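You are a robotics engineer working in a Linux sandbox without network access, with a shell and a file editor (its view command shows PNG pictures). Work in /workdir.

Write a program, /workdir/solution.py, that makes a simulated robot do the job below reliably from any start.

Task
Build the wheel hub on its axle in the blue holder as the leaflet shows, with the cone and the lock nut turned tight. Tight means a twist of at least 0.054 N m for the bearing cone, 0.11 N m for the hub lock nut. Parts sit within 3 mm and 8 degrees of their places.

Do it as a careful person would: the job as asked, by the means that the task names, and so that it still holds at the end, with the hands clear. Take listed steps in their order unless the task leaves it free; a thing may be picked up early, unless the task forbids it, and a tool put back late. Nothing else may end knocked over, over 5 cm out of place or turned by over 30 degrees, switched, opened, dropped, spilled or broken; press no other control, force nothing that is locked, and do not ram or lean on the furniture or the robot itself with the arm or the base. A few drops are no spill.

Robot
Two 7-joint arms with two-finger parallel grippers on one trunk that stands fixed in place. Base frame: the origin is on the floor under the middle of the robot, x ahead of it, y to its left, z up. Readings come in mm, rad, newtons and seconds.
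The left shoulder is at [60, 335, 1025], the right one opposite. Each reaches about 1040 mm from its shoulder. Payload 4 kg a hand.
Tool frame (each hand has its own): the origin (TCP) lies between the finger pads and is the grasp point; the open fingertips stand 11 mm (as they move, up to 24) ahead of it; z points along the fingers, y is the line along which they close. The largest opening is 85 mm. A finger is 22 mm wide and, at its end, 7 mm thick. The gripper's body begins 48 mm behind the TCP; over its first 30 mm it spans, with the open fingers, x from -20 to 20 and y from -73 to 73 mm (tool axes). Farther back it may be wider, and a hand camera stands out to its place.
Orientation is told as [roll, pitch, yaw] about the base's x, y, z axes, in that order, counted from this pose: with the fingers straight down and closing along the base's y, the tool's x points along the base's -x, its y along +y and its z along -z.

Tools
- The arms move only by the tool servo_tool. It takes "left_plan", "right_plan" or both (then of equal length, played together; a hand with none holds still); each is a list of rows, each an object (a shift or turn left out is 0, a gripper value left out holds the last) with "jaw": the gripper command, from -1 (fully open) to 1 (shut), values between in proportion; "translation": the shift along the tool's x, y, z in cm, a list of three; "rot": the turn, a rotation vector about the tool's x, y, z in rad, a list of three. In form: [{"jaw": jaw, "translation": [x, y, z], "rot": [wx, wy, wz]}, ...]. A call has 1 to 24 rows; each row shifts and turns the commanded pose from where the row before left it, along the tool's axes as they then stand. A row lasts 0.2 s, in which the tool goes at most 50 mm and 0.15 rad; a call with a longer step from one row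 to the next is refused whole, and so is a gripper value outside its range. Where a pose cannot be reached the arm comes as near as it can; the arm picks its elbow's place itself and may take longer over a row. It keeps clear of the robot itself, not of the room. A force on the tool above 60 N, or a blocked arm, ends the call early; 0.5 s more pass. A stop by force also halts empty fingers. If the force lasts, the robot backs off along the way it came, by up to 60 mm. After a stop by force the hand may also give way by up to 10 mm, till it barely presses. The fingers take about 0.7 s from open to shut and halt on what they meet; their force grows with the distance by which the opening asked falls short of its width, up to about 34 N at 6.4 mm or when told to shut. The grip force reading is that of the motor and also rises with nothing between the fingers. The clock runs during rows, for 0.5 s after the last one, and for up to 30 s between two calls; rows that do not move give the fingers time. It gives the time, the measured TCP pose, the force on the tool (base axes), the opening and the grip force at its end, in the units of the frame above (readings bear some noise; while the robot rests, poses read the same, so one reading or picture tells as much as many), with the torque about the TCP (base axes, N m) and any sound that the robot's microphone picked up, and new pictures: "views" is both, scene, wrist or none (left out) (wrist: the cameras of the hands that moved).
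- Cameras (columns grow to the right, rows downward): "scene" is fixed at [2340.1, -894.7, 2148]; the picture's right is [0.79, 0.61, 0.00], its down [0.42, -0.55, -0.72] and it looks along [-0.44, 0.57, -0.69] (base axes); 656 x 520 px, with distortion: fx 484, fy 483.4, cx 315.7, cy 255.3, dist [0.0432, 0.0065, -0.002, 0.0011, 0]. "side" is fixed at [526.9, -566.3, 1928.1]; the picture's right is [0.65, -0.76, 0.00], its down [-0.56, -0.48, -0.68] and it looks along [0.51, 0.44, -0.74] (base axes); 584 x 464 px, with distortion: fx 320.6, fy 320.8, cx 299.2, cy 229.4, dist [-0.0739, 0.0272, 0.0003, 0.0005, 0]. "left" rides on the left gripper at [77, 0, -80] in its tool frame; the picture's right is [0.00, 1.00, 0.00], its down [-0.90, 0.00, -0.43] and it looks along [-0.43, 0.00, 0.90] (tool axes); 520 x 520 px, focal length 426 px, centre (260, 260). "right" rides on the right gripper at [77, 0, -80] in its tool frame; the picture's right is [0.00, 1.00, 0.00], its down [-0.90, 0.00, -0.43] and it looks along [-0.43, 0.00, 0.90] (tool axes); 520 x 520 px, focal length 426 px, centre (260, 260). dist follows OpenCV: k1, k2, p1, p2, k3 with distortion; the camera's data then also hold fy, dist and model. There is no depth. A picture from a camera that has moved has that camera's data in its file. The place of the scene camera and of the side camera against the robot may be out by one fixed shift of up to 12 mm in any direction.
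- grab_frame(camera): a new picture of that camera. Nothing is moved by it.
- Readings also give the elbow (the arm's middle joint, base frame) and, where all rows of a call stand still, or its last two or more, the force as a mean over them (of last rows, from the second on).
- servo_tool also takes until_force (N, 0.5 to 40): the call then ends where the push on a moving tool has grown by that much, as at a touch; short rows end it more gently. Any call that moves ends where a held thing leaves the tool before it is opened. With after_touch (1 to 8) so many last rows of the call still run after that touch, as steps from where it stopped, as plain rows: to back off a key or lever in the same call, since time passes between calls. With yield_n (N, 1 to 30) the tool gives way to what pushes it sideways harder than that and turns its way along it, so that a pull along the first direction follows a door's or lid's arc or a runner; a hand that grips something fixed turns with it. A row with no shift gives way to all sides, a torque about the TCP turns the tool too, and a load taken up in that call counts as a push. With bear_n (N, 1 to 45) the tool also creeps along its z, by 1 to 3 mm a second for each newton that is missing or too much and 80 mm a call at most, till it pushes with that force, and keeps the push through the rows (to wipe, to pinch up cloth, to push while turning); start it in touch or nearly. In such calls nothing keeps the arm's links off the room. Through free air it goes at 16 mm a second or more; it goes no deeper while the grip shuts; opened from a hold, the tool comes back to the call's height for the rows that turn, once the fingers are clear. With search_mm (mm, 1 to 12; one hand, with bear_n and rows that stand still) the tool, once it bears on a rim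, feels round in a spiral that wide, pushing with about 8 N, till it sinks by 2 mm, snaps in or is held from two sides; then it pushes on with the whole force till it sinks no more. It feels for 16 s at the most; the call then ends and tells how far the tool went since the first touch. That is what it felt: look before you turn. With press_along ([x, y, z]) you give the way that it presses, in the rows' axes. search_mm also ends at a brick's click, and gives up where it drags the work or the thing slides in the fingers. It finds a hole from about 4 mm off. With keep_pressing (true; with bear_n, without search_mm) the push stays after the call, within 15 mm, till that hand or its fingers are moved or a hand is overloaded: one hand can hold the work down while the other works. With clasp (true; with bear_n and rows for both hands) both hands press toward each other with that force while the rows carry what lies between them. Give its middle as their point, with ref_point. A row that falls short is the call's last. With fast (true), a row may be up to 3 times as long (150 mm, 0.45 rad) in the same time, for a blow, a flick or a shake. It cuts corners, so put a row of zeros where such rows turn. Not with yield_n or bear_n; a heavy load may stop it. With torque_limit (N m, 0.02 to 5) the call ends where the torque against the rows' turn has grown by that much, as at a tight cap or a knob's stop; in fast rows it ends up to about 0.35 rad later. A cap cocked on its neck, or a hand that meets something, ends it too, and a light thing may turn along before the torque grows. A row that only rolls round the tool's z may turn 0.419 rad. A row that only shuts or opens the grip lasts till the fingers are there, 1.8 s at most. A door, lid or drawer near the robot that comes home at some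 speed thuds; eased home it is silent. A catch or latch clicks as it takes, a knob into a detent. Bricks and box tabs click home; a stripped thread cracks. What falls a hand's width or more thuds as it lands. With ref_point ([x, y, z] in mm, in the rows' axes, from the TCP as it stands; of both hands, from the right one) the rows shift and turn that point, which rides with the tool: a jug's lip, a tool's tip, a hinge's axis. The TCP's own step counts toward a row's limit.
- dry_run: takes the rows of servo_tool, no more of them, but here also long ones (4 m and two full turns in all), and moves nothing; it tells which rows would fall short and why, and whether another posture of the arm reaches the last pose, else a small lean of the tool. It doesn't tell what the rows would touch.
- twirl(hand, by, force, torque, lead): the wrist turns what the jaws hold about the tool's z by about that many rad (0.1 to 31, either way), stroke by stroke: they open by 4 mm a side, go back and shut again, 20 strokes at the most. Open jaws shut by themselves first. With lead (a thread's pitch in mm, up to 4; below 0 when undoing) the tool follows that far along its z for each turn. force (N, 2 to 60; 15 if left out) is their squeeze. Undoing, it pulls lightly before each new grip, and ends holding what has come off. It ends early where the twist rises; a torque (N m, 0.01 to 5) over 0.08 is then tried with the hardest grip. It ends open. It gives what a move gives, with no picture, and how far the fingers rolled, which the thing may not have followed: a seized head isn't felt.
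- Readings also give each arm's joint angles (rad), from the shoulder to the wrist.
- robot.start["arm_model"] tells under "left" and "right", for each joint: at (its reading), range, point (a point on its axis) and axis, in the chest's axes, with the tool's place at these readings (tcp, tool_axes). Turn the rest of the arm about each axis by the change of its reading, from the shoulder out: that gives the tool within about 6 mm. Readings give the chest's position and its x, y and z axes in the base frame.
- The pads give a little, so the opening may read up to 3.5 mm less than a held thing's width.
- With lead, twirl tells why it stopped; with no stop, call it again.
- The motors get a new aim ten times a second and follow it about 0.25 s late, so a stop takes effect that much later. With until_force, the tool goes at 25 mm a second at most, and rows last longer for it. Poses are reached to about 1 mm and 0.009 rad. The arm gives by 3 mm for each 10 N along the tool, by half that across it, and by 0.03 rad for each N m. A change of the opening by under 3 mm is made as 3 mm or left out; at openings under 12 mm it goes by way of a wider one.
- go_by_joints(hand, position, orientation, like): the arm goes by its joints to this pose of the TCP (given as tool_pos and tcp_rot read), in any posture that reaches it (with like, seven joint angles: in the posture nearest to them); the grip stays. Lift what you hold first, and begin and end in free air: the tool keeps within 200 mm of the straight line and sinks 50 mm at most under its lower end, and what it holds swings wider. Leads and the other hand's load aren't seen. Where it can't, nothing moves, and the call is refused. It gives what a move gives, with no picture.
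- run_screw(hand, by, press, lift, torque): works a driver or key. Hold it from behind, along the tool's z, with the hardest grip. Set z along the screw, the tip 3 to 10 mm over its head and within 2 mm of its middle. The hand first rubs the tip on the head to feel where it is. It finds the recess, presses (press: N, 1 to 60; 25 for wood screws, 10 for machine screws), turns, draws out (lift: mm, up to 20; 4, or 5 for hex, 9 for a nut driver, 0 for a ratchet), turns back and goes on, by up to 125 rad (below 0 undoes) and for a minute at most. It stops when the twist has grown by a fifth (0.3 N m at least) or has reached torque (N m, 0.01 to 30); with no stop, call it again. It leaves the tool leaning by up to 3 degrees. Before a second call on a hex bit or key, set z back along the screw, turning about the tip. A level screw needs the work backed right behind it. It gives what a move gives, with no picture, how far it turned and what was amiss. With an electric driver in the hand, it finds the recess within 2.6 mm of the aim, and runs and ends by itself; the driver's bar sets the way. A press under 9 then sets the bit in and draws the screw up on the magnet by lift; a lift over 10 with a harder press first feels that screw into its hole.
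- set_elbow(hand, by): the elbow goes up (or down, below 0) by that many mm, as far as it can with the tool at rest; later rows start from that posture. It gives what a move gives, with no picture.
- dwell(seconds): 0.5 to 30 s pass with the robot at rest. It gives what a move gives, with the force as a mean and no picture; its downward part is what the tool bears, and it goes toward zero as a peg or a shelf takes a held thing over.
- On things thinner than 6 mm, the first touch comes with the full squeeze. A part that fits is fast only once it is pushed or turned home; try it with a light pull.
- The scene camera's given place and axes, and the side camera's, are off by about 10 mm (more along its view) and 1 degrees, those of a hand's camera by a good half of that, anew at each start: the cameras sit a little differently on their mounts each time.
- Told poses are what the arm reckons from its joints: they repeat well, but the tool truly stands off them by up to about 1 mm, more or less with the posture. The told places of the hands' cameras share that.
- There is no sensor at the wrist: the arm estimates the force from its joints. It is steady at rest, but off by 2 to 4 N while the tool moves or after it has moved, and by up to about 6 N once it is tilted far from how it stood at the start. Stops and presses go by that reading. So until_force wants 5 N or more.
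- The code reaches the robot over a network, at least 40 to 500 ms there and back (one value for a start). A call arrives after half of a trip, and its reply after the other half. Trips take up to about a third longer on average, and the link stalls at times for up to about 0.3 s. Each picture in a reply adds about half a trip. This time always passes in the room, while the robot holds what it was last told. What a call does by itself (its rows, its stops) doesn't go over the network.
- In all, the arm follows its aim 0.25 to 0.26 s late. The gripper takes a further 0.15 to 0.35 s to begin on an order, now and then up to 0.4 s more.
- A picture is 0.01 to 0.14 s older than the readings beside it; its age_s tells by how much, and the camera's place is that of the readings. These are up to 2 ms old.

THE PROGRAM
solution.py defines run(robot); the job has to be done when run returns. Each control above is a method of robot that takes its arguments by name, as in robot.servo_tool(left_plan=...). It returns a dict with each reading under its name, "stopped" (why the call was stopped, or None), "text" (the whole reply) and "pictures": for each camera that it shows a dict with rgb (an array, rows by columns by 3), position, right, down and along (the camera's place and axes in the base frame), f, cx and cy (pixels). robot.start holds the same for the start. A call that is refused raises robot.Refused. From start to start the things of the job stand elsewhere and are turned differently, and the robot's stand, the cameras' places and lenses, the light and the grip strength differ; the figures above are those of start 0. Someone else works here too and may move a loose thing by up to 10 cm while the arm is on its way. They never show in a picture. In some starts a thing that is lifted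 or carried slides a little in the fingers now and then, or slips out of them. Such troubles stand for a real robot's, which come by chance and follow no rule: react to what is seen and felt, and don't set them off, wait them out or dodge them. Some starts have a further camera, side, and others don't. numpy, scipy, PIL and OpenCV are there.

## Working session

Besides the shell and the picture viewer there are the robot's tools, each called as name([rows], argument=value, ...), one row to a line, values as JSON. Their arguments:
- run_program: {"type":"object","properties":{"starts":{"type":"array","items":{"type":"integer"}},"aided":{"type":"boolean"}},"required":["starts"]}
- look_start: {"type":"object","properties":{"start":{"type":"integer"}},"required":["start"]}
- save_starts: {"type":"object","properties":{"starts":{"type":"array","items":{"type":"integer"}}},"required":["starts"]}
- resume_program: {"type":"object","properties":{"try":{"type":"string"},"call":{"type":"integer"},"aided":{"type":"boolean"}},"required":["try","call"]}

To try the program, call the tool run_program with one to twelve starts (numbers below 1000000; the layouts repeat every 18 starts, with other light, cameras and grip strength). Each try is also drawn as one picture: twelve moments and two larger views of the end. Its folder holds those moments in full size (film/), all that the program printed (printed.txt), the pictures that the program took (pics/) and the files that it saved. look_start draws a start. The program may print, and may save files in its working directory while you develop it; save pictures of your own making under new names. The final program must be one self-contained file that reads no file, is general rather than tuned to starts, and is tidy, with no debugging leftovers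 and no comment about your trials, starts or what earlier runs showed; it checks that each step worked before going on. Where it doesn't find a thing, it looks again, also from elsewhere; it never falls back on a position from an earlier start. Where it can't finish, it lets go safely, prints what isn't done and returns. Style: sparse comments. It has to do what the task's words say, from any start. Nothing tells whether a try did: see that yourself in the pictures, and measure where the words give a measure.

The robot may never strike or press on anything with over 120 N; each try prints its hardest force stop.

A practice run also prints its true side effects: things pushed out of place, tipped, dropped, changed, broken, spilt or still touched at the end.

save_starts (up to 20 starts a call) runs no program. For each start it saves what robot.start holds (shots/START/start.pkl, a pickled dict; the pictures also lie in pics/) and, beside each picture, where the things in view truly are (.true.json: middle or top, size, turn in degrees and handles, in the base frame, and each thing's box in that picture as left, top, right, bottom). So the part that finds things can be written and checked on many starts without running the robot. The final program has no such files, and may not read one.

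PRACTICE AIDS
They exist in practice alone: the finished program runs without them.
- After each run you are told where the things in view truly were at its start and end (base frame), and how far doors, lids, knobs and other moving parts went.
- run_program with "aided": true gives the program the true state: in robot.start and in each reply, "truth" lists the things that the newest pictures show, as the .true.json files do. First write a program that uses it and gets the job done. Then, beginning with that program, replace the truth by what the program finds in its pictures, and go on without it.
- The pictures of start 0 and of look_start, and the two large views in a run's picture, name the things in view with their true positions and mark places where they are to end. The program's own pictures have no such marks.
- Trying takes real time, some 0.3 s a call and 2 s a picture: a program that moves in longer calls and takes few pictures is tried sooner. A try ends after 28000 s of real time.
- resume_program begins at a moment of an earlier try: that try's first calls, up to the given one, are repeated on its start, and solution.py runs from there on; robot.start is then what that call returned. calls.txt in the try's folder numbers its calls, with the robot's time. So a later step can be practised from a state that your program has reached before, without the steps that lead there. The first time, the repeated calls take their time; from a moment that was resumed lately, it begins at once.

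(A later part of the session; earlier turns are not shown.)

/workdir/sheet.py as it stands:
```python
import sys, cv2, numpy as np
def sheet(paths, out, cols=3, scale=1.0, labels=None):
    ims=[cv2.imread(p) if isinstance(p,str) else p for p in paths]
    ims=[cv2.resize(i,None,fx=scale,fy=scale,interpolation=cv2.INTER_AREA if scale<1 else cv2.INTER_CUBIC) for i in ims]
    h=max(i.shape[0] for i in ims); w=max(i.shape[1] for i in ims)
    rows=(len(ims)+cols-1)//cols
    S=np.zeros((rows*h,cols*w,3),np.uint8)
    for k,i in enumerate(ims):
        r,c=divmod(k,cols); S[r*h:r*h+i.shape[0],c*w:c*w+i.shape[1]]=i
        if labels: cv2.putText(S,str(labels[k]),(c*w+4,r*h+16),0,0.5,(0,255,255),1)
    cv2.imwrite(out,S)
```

View /workdir/v/a.png

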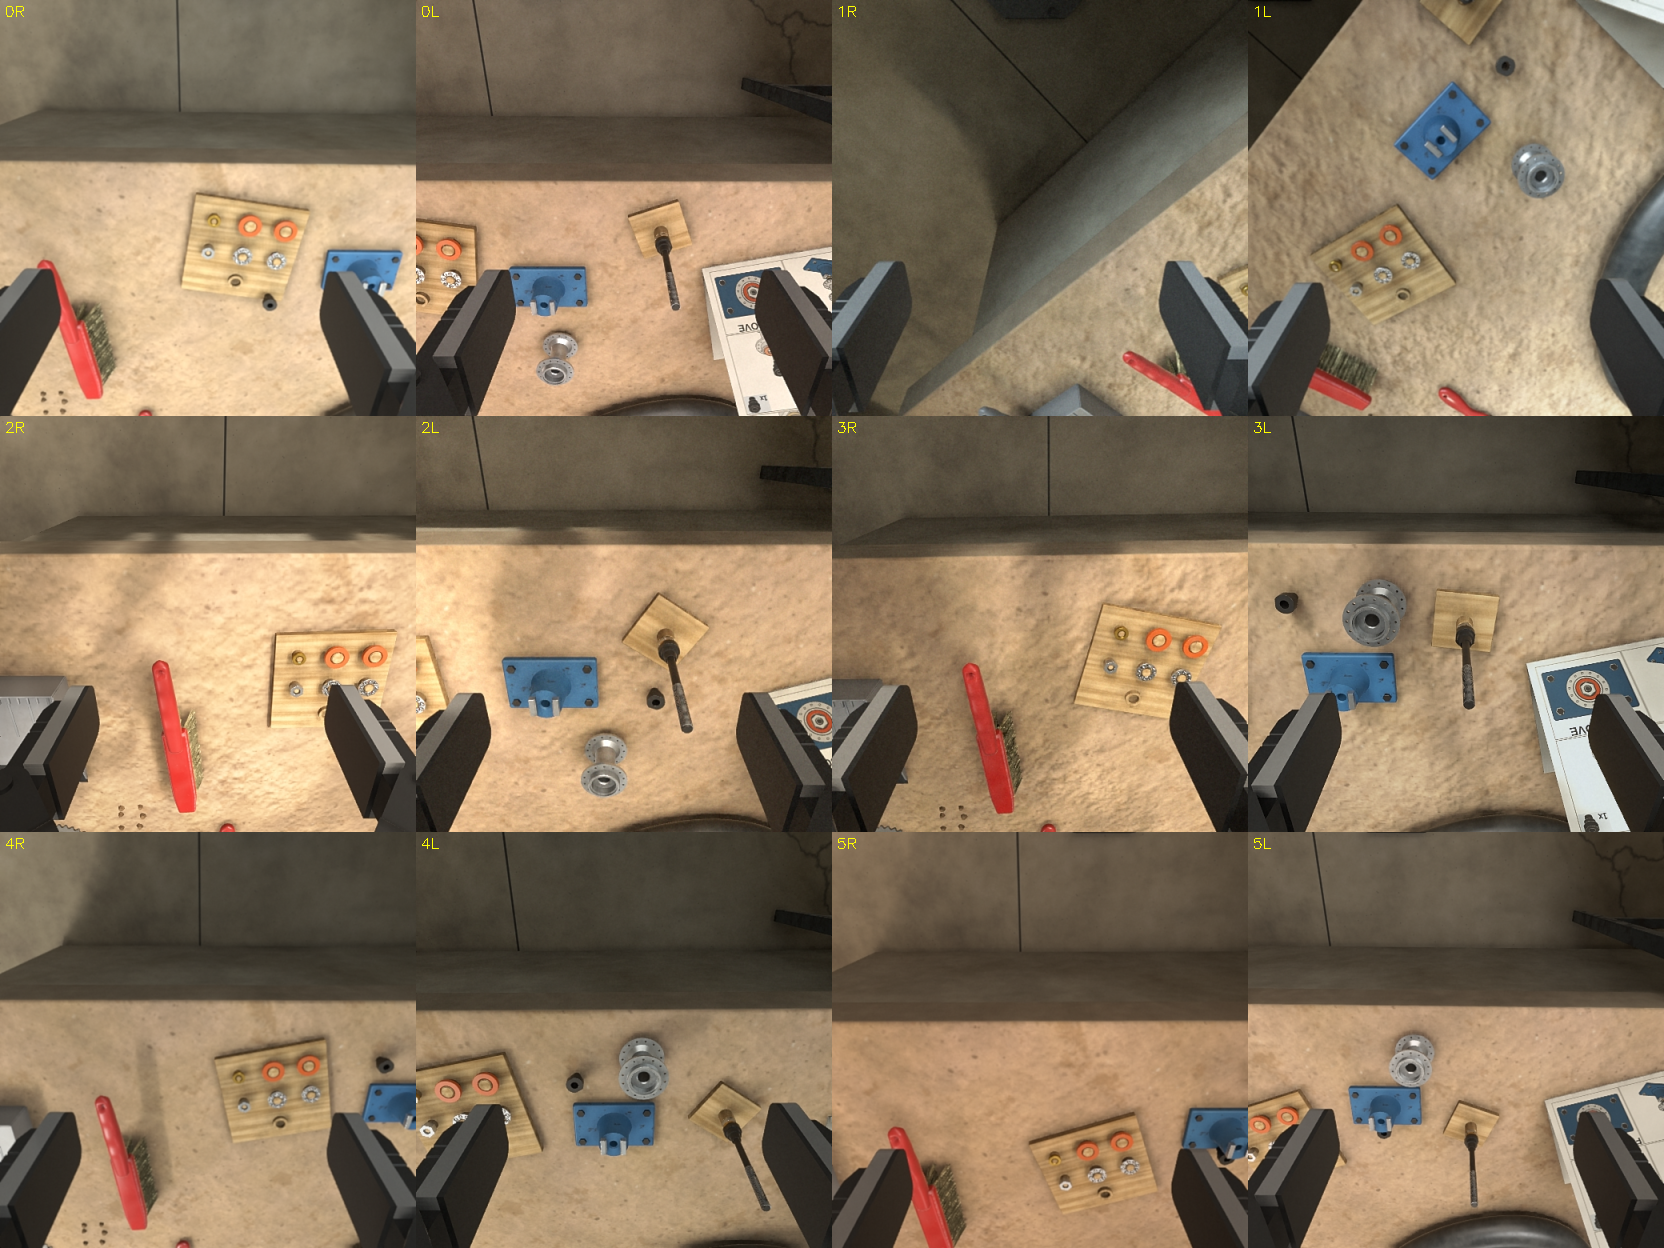

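View /workdir/v/b.png

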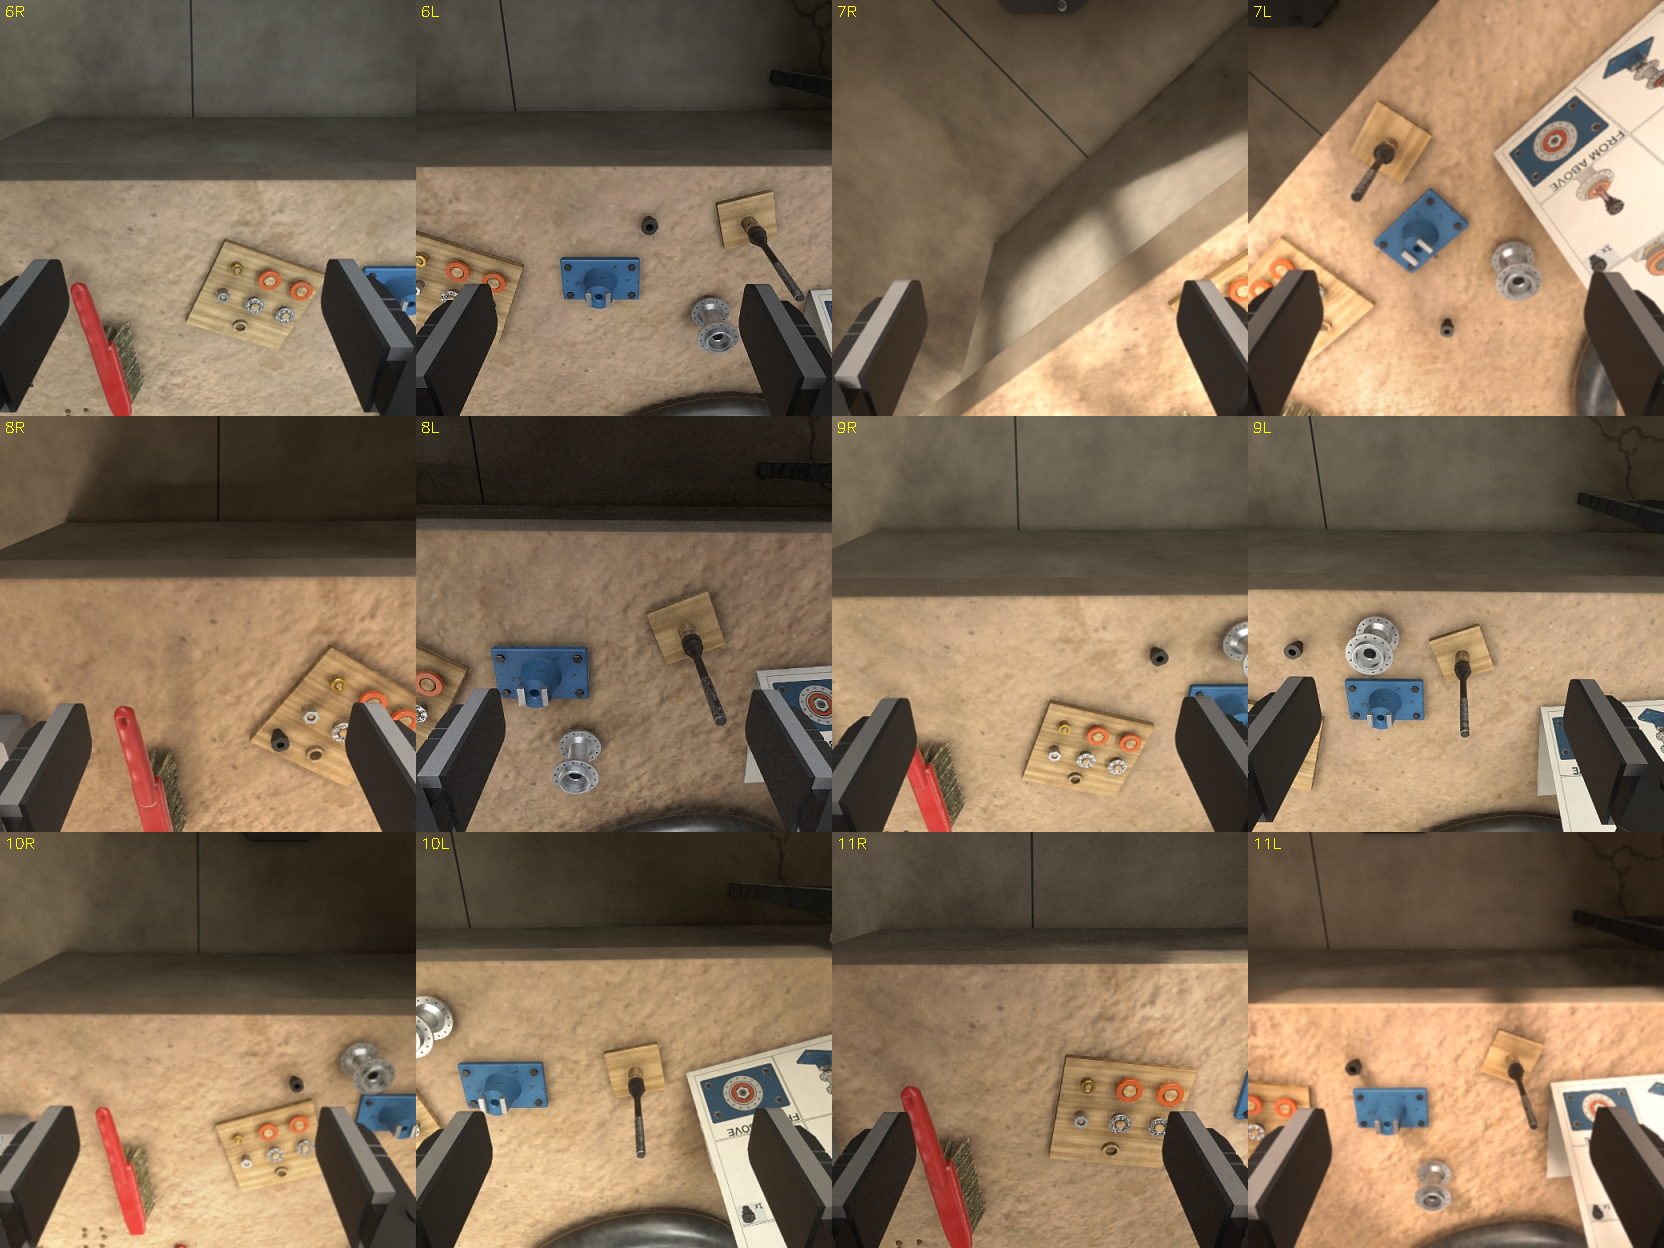

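View /workdir/v/c.png

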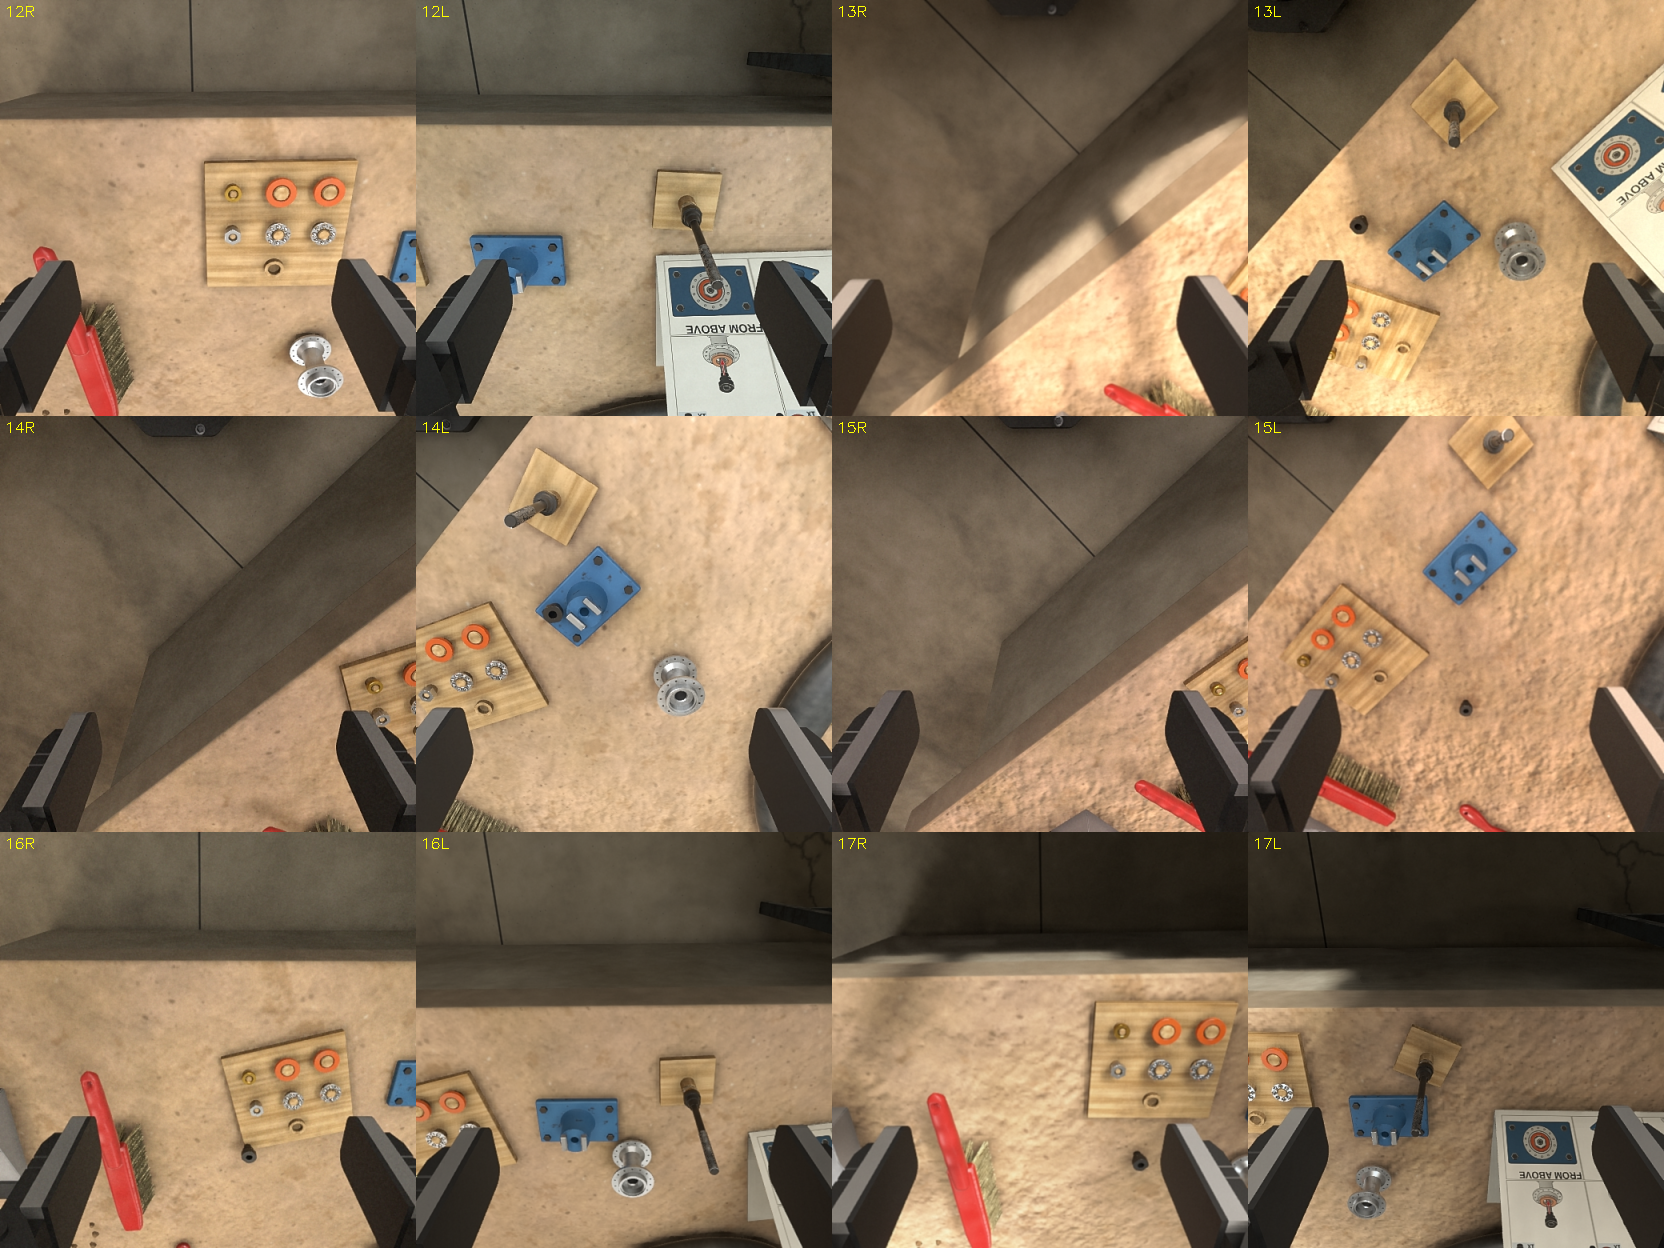

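```bash
cd /workdir; python3 -c "
import json,pickle
import numpy as np
names=set()
for s in range(18):
    d=pickle.load(open(f'shots/{s}/start.pkl','rb'))
    print(s, d['left_tool_pos'], d['right_tool_pos'], d['left_tcp_rot'], list(d['pictures']), d['pictures']['scene']['position'], d['chest position'])
    seen={}
    for c in d['pictures']:
        for x in json.load(open(f'shots/{s}/pics/000_{c}.true.json'))['things']:
            names.add(x['name'])
            if x['name'] in ('leaflet','hub parts board','hand brush') or 'hold' in x['name']: seen[x['name']]=(x['centre'],x['yaw'])
    print('    ',seen)
print(names)
"
python3 -c "
from sheet import *
a=cv2.imread('shots/0/pics/000_side.png')[180:420,40:320]
b=cv2.imread('shots/1/pics/000_scene.png')
c=cv2.imread('shots/1/pics/000_side.png')
sheet([cv2.resize(a,None,fx=2.3,fy=2.2,interpolation=cv2.INTER_CUBIC),b,c,'shots/3/pics/000_scene.png'],'v/a.png',2,1)
"
```

```text
0 [417.1, 193.6, 1073.8] [431.7, -158.2, 1105.9] [0.0, 0.0, 0.002] ['scene', 'right', 'left', 'side'] [2340.1 -894.7 2148. ] [-0.0, 0.2, 1024.9]
     {'hub parts board': ([632.0, -102.0, 762.0], -99.0)}
1 [423.7, 505.9, 1115.7] [376.7, 8.2, 1106.9] [0.0, 0.0, 0.0] ['scene', 'right', 'left', 'side'] [2508.9  972.5 1954.7] [-0.0, 0.2, 1024.6]
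     {'hub parts board': ([658.0, 400.0, 762.0], -59.0)}
2 [499.8, 213.3, 1014.4] [479.9, -255.0, 1068.4] [0.0, 0.0, 0.002] ['scene', 'right', 'left', 'side'] [-220.8 1041.1 1469.1] [-0.2, 0.0, 1024.7]
     {'hand brush': ([750.0, -300.0, 789.0], 5.0), 'hub parts board': ([684.0, -83.0, 762.0], -88.0)}
3 [500.2, 211.9, 1029.3] [468.1, -276.4, 1078.9] [0.0, 0.0, 0.0] ['scene', 'right', 'left', 'side'] [  40.     6.8 1483.6] [0.1, -0.1, 1024.8]
     {'hub parts board': ([656.0, -137.0, 762.0], -102.0), 'leaflet': ([688.0, 522.0, 883.0], -77.0), 'hand brush': ([750.0, -350.0, 789.0], 5.0)}
4 [435.2, 147.6, 1054.8] [426.5, -172.0, 1111.9] [0.0, 0.002, 0.0] ['scene', 'right', 'left', 'side'] [2196.6 -965.  2136.1] [-0.0, -0.0, 1024.8]
     {'hub parts board': ([648.0, -67.0, 762.0], -78.0)}
5 [418.2, 190.7, 1108.4] [421.0, -186.0, 1073.0] [0.0, 0.0, 0.0] ['scene', 'right', 'left', 'side'] [2123.8 -393.4 2208.5] [-0.1, -0.1, 1024.9]
     {}
6 [445.5, 114.0, 1068.3] [413.1, -202.9, 1079.4] [0.0, 0.0, 0.0] ['scene', 'right', 'left', 'side'] [2108.6 -512.8 2113.2] [-0.1, -0.1, 1024.8]
     {'hub parts board': ([688.0, -131.0, 762.0], -112.0)}
7 [334.0, 500.3, 1063.8] [376.3, 2.6, 1019.9] [0.0, 0.0, -0.002] ['scene', 'right', 'left', 'side'] [ 717.  2019.8 2081.7] [-0.0, -0.1, 1024.8]
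     {'leaflet': ([298.0, 761.0, 883.0], -46.0), 'hub parts board': ([603.0, 273.0, 762.0], -45.0)}
8 [514.0, 176.5, 1012.2] [470.4, -273.2, 1008.3] [0.0, 0.002, 0.0] ['scene', 'right', 'left', 'side'] [1994.3 -599.2 2155.4] [0.0, -0.0, 1024.9]
     {'hub parts board': ([686.0, -116.0, 762.0], -121.0), 'hand brush': ([750.0, -350.0, 789.0], 5.0)}
9 [425.4, 174.3, 1069.3] [422.4, -182.1, 1065.5] [0.0, 0.0, 0.0] ['scene', 'right', 'left', 'side'] [1928.2  944.6 2169.5] [-0.0, -0.3, 1024.9]
     {}
10 [488.3, 239.6, 1064.4] [403.7, -220.0, 1114.7] [0.0, 0.0, 0.0] ['scene', 'right', 'left', 'side'] [2643.  -834.1 1966.6] [-0.1, 0.0, 1024.9]
     {'leaflet': ([680.0, 551.0, 883.0], -73.0)}
11 [424.1, 176.0, 1105.6] [494.5, -227.8, 1031.9] [0.0, 0.0, -0.004] ['scene', 'right', 'left', 'side'] [ 2371.5 -1417.2  2160.7] [0.1, -0.0, 1024.9]
     {'hub parts board': ([696.0, -127.0, 762.0], -97.0), 'hand brush': ([750.0, -350.0, 789.0], 5.0)}
12 [499.0, 213.9, 1021.3] [505.3, -199.7, 1018.0] [0.0, 0.0, 0.0] ['scene', 'right', 'left', 'side'] [1944.1 -723.6 2022. ] [-0.2, 0.3, 1025.0]
     {'hub parts board': ([623.0, -123.0, 762.0], -89.0), 'hand brush': ([750.0, -350.0, 789.0], 5.0), 'leaflet': ([743.0, 461.0, 883.0], -87.0)}
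13 [318.3, 486.7, 1057.6] [376.0, 9.8, 1088.7] [0.0, 0.0, 0.0] ['scene', 'right', 'left', 'side'] [2085.9  569.9 1884.8] [0.2, -0.0, 1024.7]
     {'leaflet': ([283.0, 810.0, 883.0], -41.0)}
14 [378.1, 527.9, 1063.6] [369.3, 71.0, 1020.2] [0.002, -0.002, -0.004] ['scene', 'right', 'left', 'side'] [  21.5   43.1 1474.4] [-0.0, 0.2, 1024.9]
     {'hub parts board': ([556.0, 330.0, 762.0], -69.0)}
15 [405.0, 479.4, 1116.5] [376.3, 2.9, 1078.1] [-0.002, -0.002, 0.005] ['scene', 'right', 'left', 'side'] [ -18.4   67.9 1463.6] [-0.1, 0.0, 1024.7]
     {'hub parts board': ([591.0, 320.0, 762.0], -44.0)}
16 [435.4, 147.6, 1061.6] [495.1, -223.7, 1066.8] [0.0, 0.0, 0.0] ['scene', 'right', 'left', 'side'] [ 2216.3 -1099.1  1975.9] [-0.0, -0.0, 1024.9]
     {'hub parts board': ([682.0, -112.0, 762.0], -75.0), 'hand brush': ([750.0, -350.0, 789.0], 5.0)}
17 [425.6, 175.4, 1080.5] [485.2, -246.2, 1044.2] [-0.002, -0.002, 0.0] ['scene', 'right', 'left', 'side'] [1787.5 -853.8 1976.1] [-0.0, -0.1, 1024.8]
     {'hub parts board': ([611.0, -106.0, 762.0], -91.0), 'hand brush': ([750.0, -350.0, 789.0], 5.0)}
{'ball cage', 'leaflet', 'hub lock nut', 'hub parts board', 'brass spacer', 'hand brush', 'dust ring', 'bearing cone', 'hub shell', 'axle block', 'hub axle'}
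```

View /workdir/v/a.png

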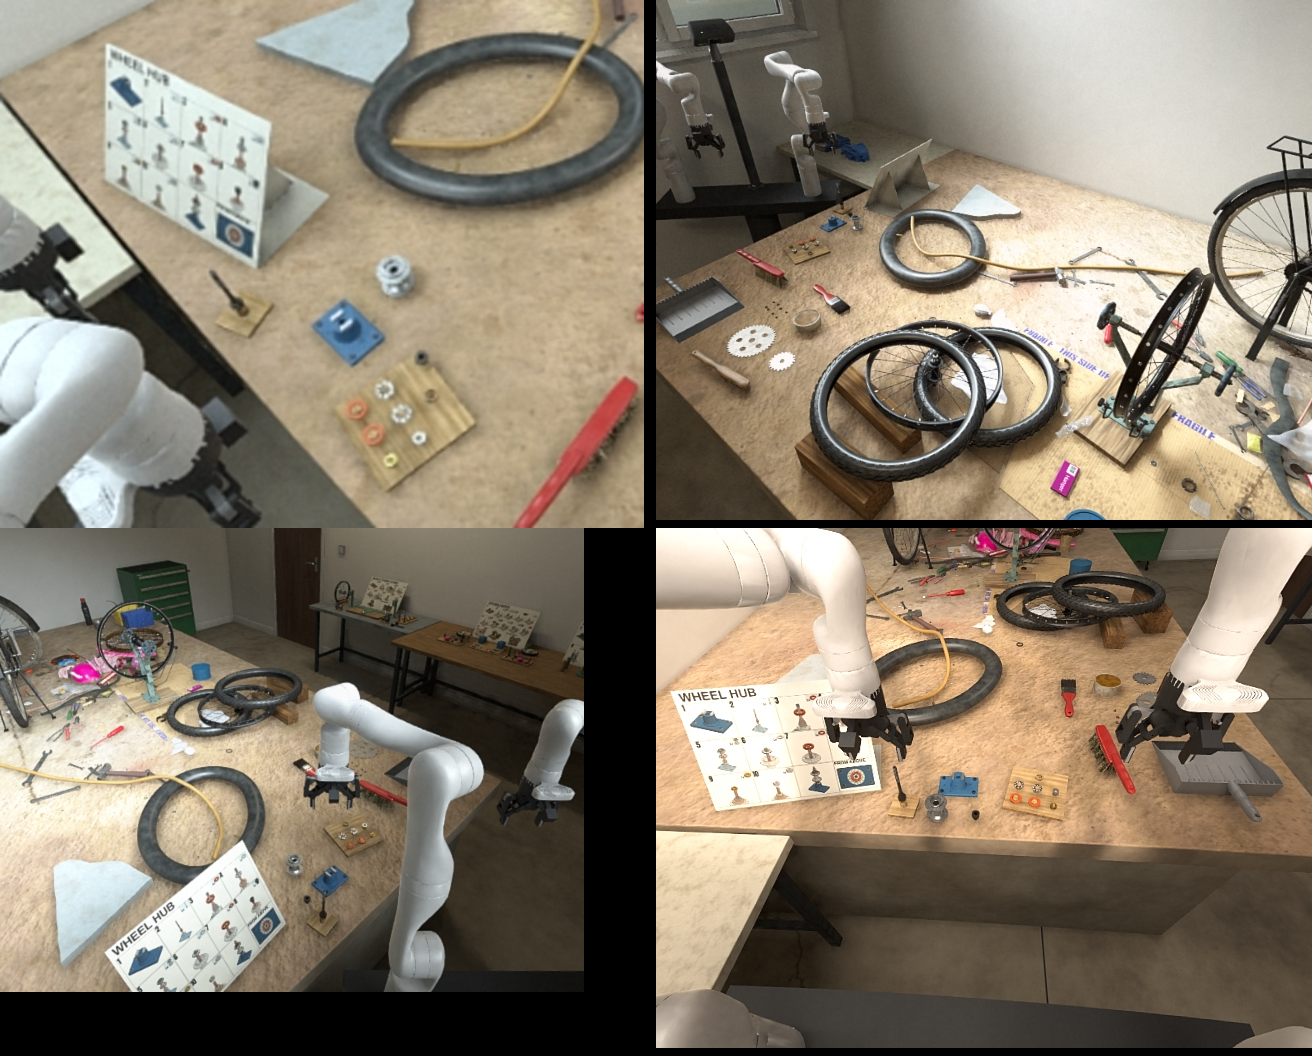

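```bash
cd /workdir; cat > base.py <<'E'
import numpy as np, cv2, json, pickle
from scipy.spatial.transform import Rotation as Rot
R0=np.diag([-1.,1.,-1.])
CAM_P=np.array([77.,0,-80]); 
def rot_of(rpy): return Rot.from_euler('xyz',rpy).as_matrix()@R0
def rpy_of(R): return Rot.from_matrix(R@R0).as_euler('xyz')
class Bot:
    def __init__(s,robot):
        s.r=robot; s.last=robot.start; s.jaw={'left':-1.,'right':-1.}; s.n=0
    def pos(s,h): return np.array(s.last[h+'_tool_pos'],float)
    def rot(s,h): return rot_of(s.last[h+'_tcp_rot'])
    def take(s,rep):
        s.last={**s.last,**rep}; return rep
    def rows(s,h,p,R,step=45.,p0=None,R0_=None,jaw=None):
        p0=s.pos(h) if p0 is None else p0; Ra=s.rot(h) if R0_ is None else R0_
        w=Rot.from_matrix(Ra.T@R).as_rotvec()
        n=int(max(1,np.ceil(np.linalg.norm(p-p0)/step),np.ceil(np.linalg.norm(w)/0.14)))
        out=[];Rc=Ra
        for i in range(n):
            out.append({'jaw':s.jaw[h] if jaw is None else jaw,'translation':list(map(float,Rc.T@(p-p0)/n/10)),'rot':list(map(float,w/n))})
            Rc=Rc@Rot.from_rotvec(w/n).as_matrix()
        return out
    def move(s,h,p,R=None,step=45.,jaw=None,views='none',**kw):
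        R=s.rot(h) if R is None else R
        if jaw is not None: s.jaw[h]=jaw
        rows=s.rows(h,np.array(p,float),R,step)
        while rows:
            rep=s.take(s.r.servo_tool(**{h+'_plan':rows[:24]},views=views if len(rows)<=24 else 'none',**kw)); rows=rows[24:]
            if rep['stopped']: print('stopped',rep['stopped']); break
        return rep
    def snap(s,h,name):
        rep=s.r.grab_frame(camera=h); s.take(rep)
        p=rep['pictures'][h]
        cv2.imwrite(name+'.png',p['rgb'][:,:,::-1])
        pickle.dump({'pic':p,'pos':s.pos(h),'rot':s.rot(h),'truth':rep.get('truth'),'opening':s.last[h+'_opening']},open(name+'.pkl','wb'))
        return p
E
cat > e1.py <<'E'
def run(robot):
    b=Bot(robot)
    print(robot.start.keys())
    c=np.array([688,522,883.]); yaw=np.radians(-77+90)
    n=np.array([np.cos(yaw),np.sin(yaw),0]); u=np.array([-np.sin(yaw),np.cos(yaw),0])
    R=rot_of([0,-0.70,yaw])
    look=R@np.array([-0.43,0,0.9])
    mid=c-n*50
    up=np.array([0,0,1.])*0.93+n*0.37
    rep=b.move('left',[400,300,1100],R)
    print(rep['text'])
    k=0
    for dist,du,dv in [(330,0,20),(190,130,70),(190,0,70),(190,-130,70),(190,-130,-30),(190,0,-30),(190,130,-30),(330,0,20)]:
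        cam=mid+u*du+up*dv-look*dist
        p=cam-R@CAM_P
        rep=b.move('left',p,R)
        print(p.round(1),b.pos('left'),rep['left_tcp_rot'],rep['clock'])
        b.snap('left',f'leaf{k}');k+=1
    print(robot.grab_frame(camera='left').keys())
E
cat base.py e1.py > solution.py
```

```text
(no output)
```

run_program(starts=[3], aided=true)

```text
start 3: the program ran to its end; ended at 15 s after 18 calls; force stops 0; side effects: none; picture: runs/002_start3/film.png
truly, at the start (base frame, mm): hub axle middle [586.0, 219.0, 833.0], turned -96.0 degrees; dust ring middle [618.0, -77.0, 770.0], turned -102.0 degrees; ball cage middle [667.0, -88.0, 771.0], turned -102.0 degrees; hub shell middle [563.0, 127.0, 783.0], turned 154.0 degrees; ball cage middle [656.0, -137.0, 771.0], turned -102.0 degrees; dust ring middle [607.0, -126.0, 770.0], turned -102.0 degrees; brass spacer middle [597.0, -175.0, 770.0], turned -102.0 degrees; bearing cone middle [560.0, 26.0, 761.0], turned 83.0 degrees; hub lock nut middle [646.0, -186.0, 772.0], turned -102.0 degrees; axle block middle [586.0, 219.0, 764.0], turned -96.0 degrees; hub parts board middle [656.0, -137.0, 762.0], turned -102.0 degrees; leaflet middle [688.0, 522.0, 883.0], turned -77.0 degrees; hand brush middle [750.0, -350.0, 789.0], turned 5.0 degrees
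truly, at the end (base frame, mm): hub axle middle [586.0, 219.0, 833.0], turned -96.0 degrees; dust ring middle [618.0, -77.0, 770.0], turned -102.0 degrees; ball cage middle [667.0, -88.0, 771.0], turned -102.0 degrees; hub shell middle [563.0, 127.0, 783.0], turned 154.0 degrees; ball cage middle [656.0, -137.0, 771.0], turned -102.0 degrees; dust ring middle [607.0, -126.0, 770.0], turned -102.0 degrees; brass spacer middle [597.0, -175.0, 770.0], turned -102.0 degrees; bearing cone middle [560.0, 26.0, 761.0], turned 83.0 degrees; hub lock nut middle [646.0, -186.0, 772.0], turned -102.0 degrees; leaflet middle [688.0, 522.0, 883.0], turned -77.0 degrees; axle block middle [586.0, 219.0, 764.0], turned -96.0 degrees; hub parts board middle [656.0, -137.0, 762.0], turned -102.0 degrees; hand brush middle [750.0, -350.0, 789.0], turned 5.0 degrees
dict_keys(['stopped', 'text', 'clock', 'left_tool_pos', 'left_tcp_rot', 'left_ft_force', 'left_ft_torque', 'left_opening', 'left_grip_force', 'left_joint angles', 'left_elbow', 'right_tool_pos', 'right_tcp_rot', 'right_ft_force', 'right_ft_torque', 'right_opening', 'right_grip_force', 'right_joint angles', 'right_elbow', 'chest position', 'chest axes', 'head pan, tilt', 'truth', 'pictures', 'arm_model'])
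clock: 1.8
left_tool_pos: [399.3, 300.4, 1100.5]
left_tcp_rot: [-0.005, -0.698, 0.23]
left_ft_force: [1.2, -0.9, -2.4]
left_ft_torque: [0.3, -0.06, 0.08]
left_opening: 85.3
left_grip_force: 0.0
left_joint angles: [-0.288, -0.391, -0.443, 2.168, 0.141, 0.684, 2.653]
left_elbow: [-97.9, 289.1, 1413.0]
right_tool_pos: [468.1, -276.3, 1078.9]
right_tcp_rot: [0.0, 0.0, 0.0]
right_ft_force: [0.3, 0.5, 0.1]
right_ft_torque: [-0.09, 0.14, 0.17]
right_opening: 85.3
right_grip_force: 0.1
right_joint angles: [-0.684, 0.602, -1.443, 1.447, 0.597, 1.6, 2.429]
right_elbow: [234.0, -486.0, 1375.0]
left joints allow a turn about the tool's z of: [1.047, -2.443]
chest position: [-0.0, -0.1, 1024.8]
chest axes: [[1.0, 0.0, 0.0001], [0.0, 1.0, 0.0], [-0.0001, 0.0, 1.0]]
head pan, tilt: [0.07, 0.846]
[ 461.9  469.8 1025.8] [ 462.5  468.9 1026.1] [0.004, -0.703, 0.222] 4.0
[ 574.7  629.3 1014.7] [ 574.7  630.2 1014.2] [0.0, -0.7, 0.229] 6.2
[ 603.9  502.6 1014.7] [ 603.3  502.7 1015.6] [0.005, -0.703, 0.231] 7.4
[ 633.1  375.9 1014.7] [ 632.1  376.  1015.5] [-0.004, -0.695, 0.227] 8.8
[597.1 367.6 921.7] [597.2 367.3 920.8] [0.002, -0.702, 0.221] 10.3
[567.8 494.3 921.7] [567.7 493.7 921.2] [-0.002, -0.7, 0.22] 11.6
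[538.6 620.9 921.7] [537.9 621.1 922. ] [0.0, -0.7, 0.234] 12.8
[ 461.9  469.8 1025.8] [ 461.6  469.3 1025.3] [0.003, -0.703, 0.229] 14.6
dict_keys(['stopped', 'text', 'taken', 'truth', 'pictures'])
```

```bash
cd /workdir; ls -R runs/002_start3 | head -60; cat runs/002_start3/calls.txt | cut -c1-200 | head -5; python3 -c "
from sheet import *
import glob
ims=[cv2.imread(glob.glob(f'runs/002_start3/**/leaf{k}.png',recursive=True)[0])[::-1,::-1] for k in (1,2,3,6,5,4)]
sheet([np.ascontiguousarray(i) for i in ims],'v/a.png',3,1.2)
"
```

```text
runs/002_start3:
calls.txt
film
film.png
leaf0.pkl
leaf0.png
leaf1.pkl
leaf1.png
leaf2.pkl
leaf2.png
leaf3.pkl
leaf3.png
leaf4.pkl
leaf4.png
leaf5.pkl
leaf5.png
leaf6.pkl
leaf6.png
leaf7.pkl
leaf7.png
pics
printed.txt
solution.py

runs/002_start3/film:
00_0s.png
01_0s.png
02_6s.png
03_6s.png
04_6s.png
05_6s.png
06_12s.png
07_12s.png
08_12s.png
09_12s.png
10_15s.png
11_15s.png

runs/002_start3/pics:
000_left.json
000_left.png
000_right.json
000_right.png
000_scene.json
000_scene.png
000_side.json
000_side.png
003_left.json
003_left.png
006_left.json
006_left.png
008_left.json
008_left.png
010_left.json
010_left.png
012_left.json
012_left.png
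015_left.json
015_left.png
017_left.json
1 1.8 s servo_tool
2 4.0 s servo_tool
3 4.0 s grab_frame
4 6.2 s servo_tool
5 6.3 s grab_frame
```

View /workdir/v/a.png

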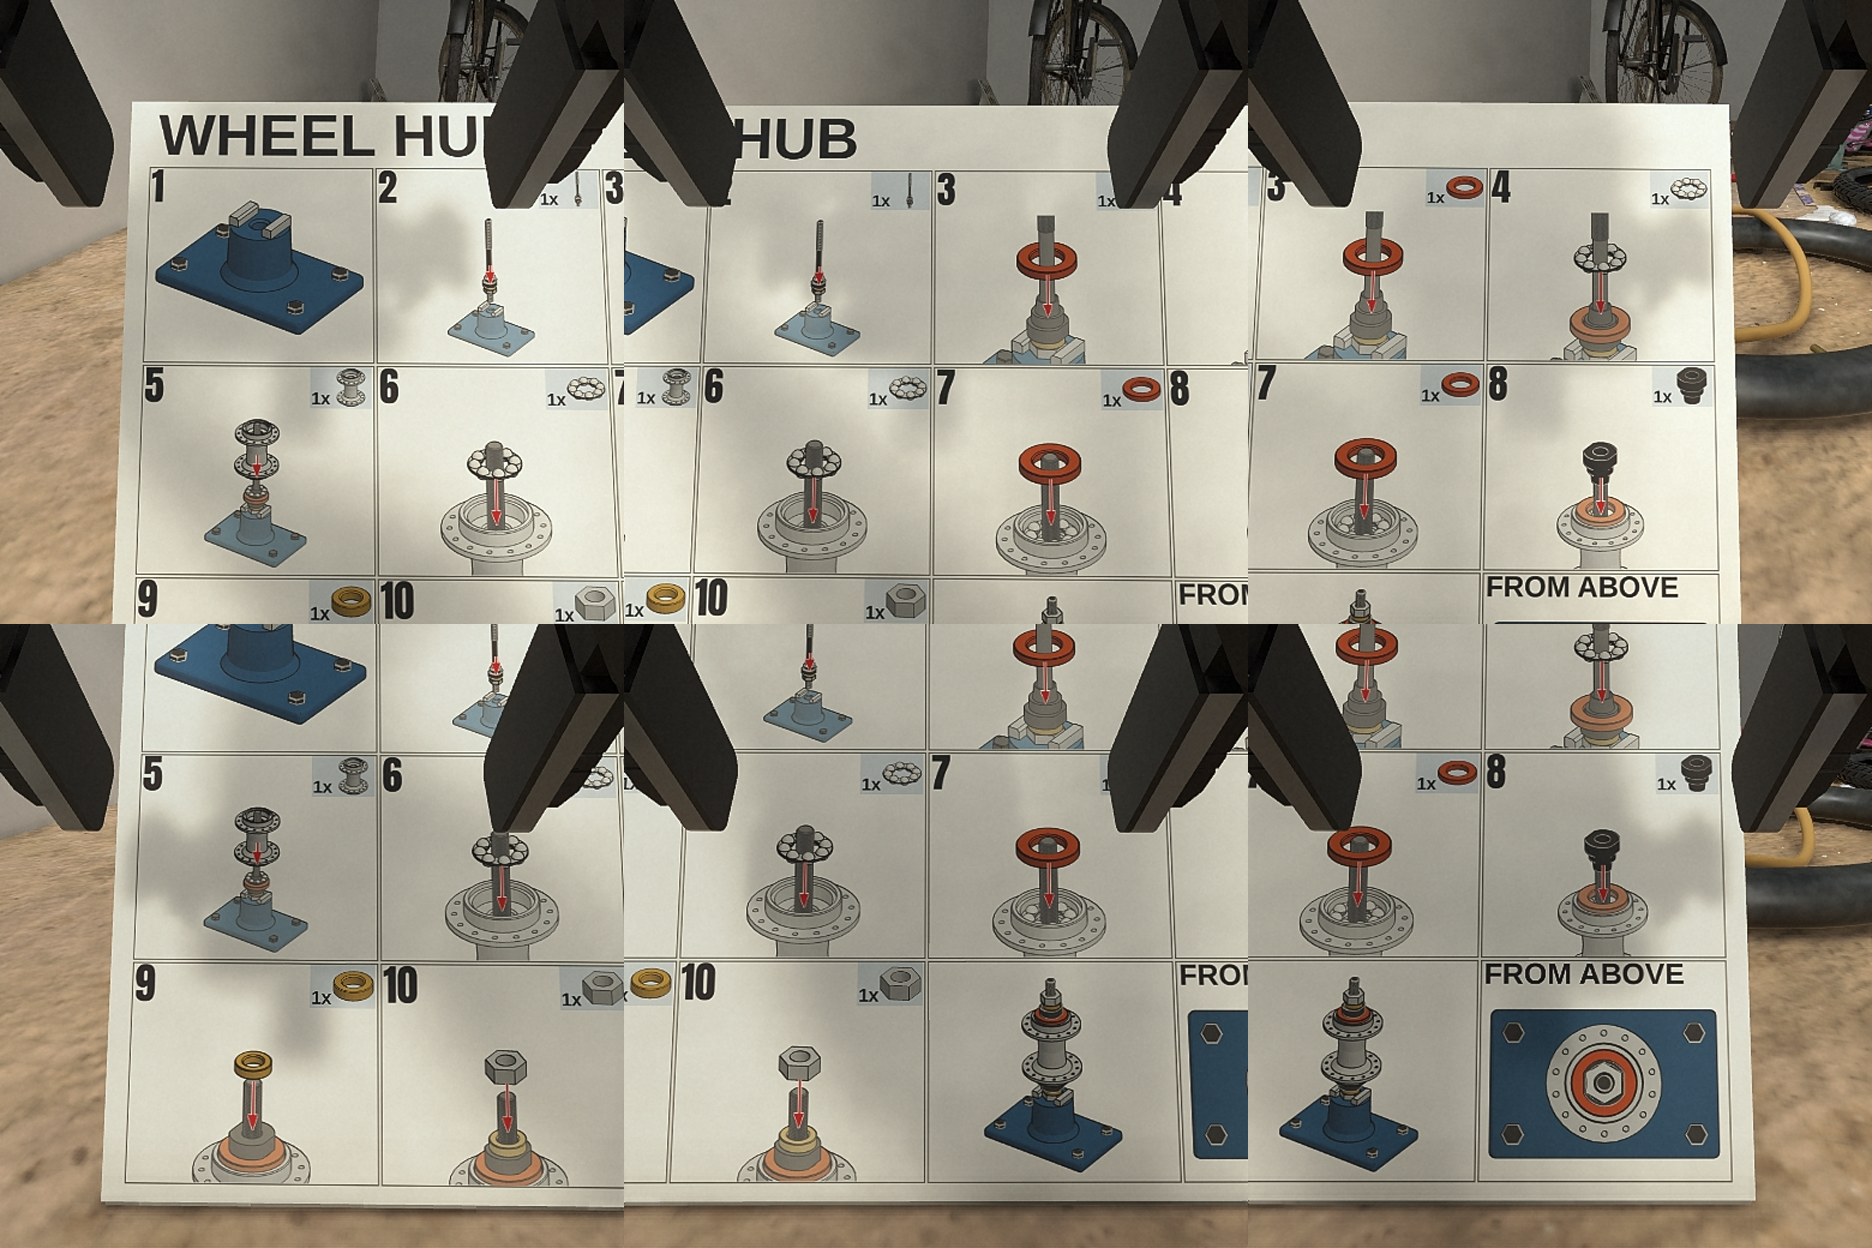

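```bash
cd /workdir; cat > e2.py <<'E'
def run(robot):
    b=Bot(robot)
    c=np.array([688,522,883.]); yaw=np.radians(-77+90)
    n=np.array([np.cos(yaw),np.sin(yaw),0]); u=np.array([-np.sin(yaw),np.cos(yaw),0])
    def lookat(h,t,dist,pitch,yaw,name,off=0):
        R=rot_of([0,pitch,yaw]); look=R@np.array([-0.43,0,0.9])
        p=np.array(t,float)-look*dist-R@CAM_P
        rep=b.move(h,p,R); print(name,p.round(1),b.pos(h),rep[h+'_tcp_rot'],rep['stopped'])
        b.snap(h,name)
    # parts, left hand
    lookat('left',[586,219,830],260,-0.6,0,'axle0')
    lookat('left',[586,219,790],150,-0.75,0,'axle1')
    b.move('left',[420,200,1000])
    lookat('left',[563,127,790],160,-0.6,0,'shell0')
    b.move('left',[420,127,1000])
    lookat('left',[563,127,816],150,0.2,0,'shell1')
    lookat('left',[665,80,800],170,0.1,0,'hold0')
    lookat('left',[665,80,800],170,-0.2,0,'hold1')
    b.move('left',[480,60,1000])
    lookat('left',[560,26,761],150,-0.6,0,'cone0')
    b.move('left',[450,250,1100],R0)
    lookat('right',[560,26,761],140,0.0,0,'cone1')
    lookat('right',[630,-130,770],200,0.2,0,'board0')
    lookat('right',[630,-100,770],140,0.0,0,'board1')
    lookat('right',[625,-160,770],140,0.0,0,'board2')
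    lookat('right',[625,-110,770],150,-0.7,0,'board3')
    lookat('right',[615,-165,770],150,-0.7,0,'board4')
E
cat base.py e2.py > solution.py
```

```text
(no output)
```

run_program(starts=[3], aided=true)

```text
start 3: the program ran to its end; ended at 30 s after 30 calls; force stops 0; side effects: none; picture: runs/003_start3/film.png
truly, at the start (base frame, mm): hub axle middle [586.0, 219.0, 833.0], turned -96.0 degrees; dust ring middle [618.0, -77.0, 770.0], turned -102.0 degrees; ball cage middle [667.0, -88.0, 771.0], turned -102.0 degrees; hub shell middle [563.0, 127.0, 783.0], turned 154.0 degrees; ball cage middle [656.0, -137.0, 771.0], turned -102.0 degrees; dust ring middle [607.0, -126.0, 770.0], turned -102.0 degrees; brass spacer middle [597.0, -175.0, 770.0], turned -102.0 degrees; bearing cone middle [560.0, 26.0, 761.0], turned 83.0 degrees; hub lock nut middle [646.0, -186.0, 772.0], turned -102.0 degrees; axle block middle [586.0, 219.0, 764.0], turned -96.0 degrees; hub parts board middle [656.0, -137.0, 762.0], turned -102.0 degrees; leaflet middle [688.0, 522.0, 883.0], turned -77.0 degrees; hand brush middle [750.0, -350.0, 789.0], turned 5.0 degrees
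truly, at the end (base frame, mm): hub axle middle [586.0, 219.0, 833.0], turned -96.0 degrees; dust ring middle [618.0, -77.0, 770.0], turned -102.0 degrees; ball cage middle [667.0, -88.0, 771.0], turned -102.0 degrees; hub shell middle [563.0, 127.0, 783.0], turned 154.0 degrees; ball cage middle [656.0, -137.0, 771.0], turned -102.0 degrees; dust ring middle [607.0, -126.0, 770.0], turned -102.0 degrees; brass spacer middle [597.0, -175.0, 770.0], turned -102.0 degrees; bearing cone middle [560.0, 26.0, 761.0], turned 83.0 degrees; hub lock nut middle [646.0, -186.0, 772.0], turned -102.0 degrees; hub parts board middle [656.0, -137.0, 762.0], turned -102.0 degrees; hand brush middle [750.0, -350.0, 789.0], turned 5.0 degrees; axle block middle [586.0, 219.0, 764.0], turned -96.0 degrees; leaflet middle [688.0, 522.0, 883.0], turned -77.0 degrees
axle0 [470.3 219.  937.5] [469.7 218.3 937.6] [-0.005, -0.602, 0.0] None
axle1 [557.7 219.  838.8] [558.6 219.3 838.5] [0.003, -0.749, 0.0] None
shell0 [533.6 127.  847.5] [534.1 126.9 846.2] [0.0, -0.597, 0.004] None
shell1 [586.2 127.  867.4] [586.  126.8 867.4] [0.0, 0.21, 0.002] None
hold0 [676.2  80.  872.2] [675.9  79.6 872. ] [0.006, 0.094, -0.005] None
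hold1 [654.3  80.  872.3] [654.4  81.1 873. ] [-0.002, -0.201, 0.002] None
cone0 [539.3  26.  813.5] [539.4  25.  812.8] [-0.002, -0.602, 0.0] None
cone1 [576.8  26.  807. ] [578.   25.8 807.1] [-0.003, 0.0, -0.002] None
board0 [ 641.  -130.   869.8] [ 640.  -131.3  869.3] [0.009, 0.197, 0.004] None
board1 [ 646.8 -100.   816. ] [646.8 -99.7 816.3] [-0.003, 0.003, 0.002] None
board2 [ 641.8 -160.   816. ] [ 641.3 -158.6  815.9] [0.0, -0.004, -0.003] None
board3 [ 599.1 -110.   820.1] [ 599.9 -111.3  820. ] [-0.011, -0.695, 0.007] None
board4 [ 589.1 -165.   820.1] [ 588.8 -165.1  819.1] [0.004, -0.701, -0.002] None
```

```bash
cd /workdir; python3 -c "
from sheet import *
import glob
def g(n): return np.ascontiguousarray(cv2.imread(f'runs/003_start3/{n}.png')[::-1,::-1])
sheet([g(n) for n in 'axle0 axle1 shell0 shell1 hold0 hold1'.split()],'v/a.png',3,1.1)
sheet([g(n)[130:390,130:390] for n in 'cone0 cone1'.split()]+[cv2.resize(g('board0'),(260,260),interpolation=cv2.INTER_AREA)]+[g(n)[130:390,130:390] for n in 'board1 board2 board4'.split()],'v/b.png',3,2.2)
"
```

```text
(no output)
```

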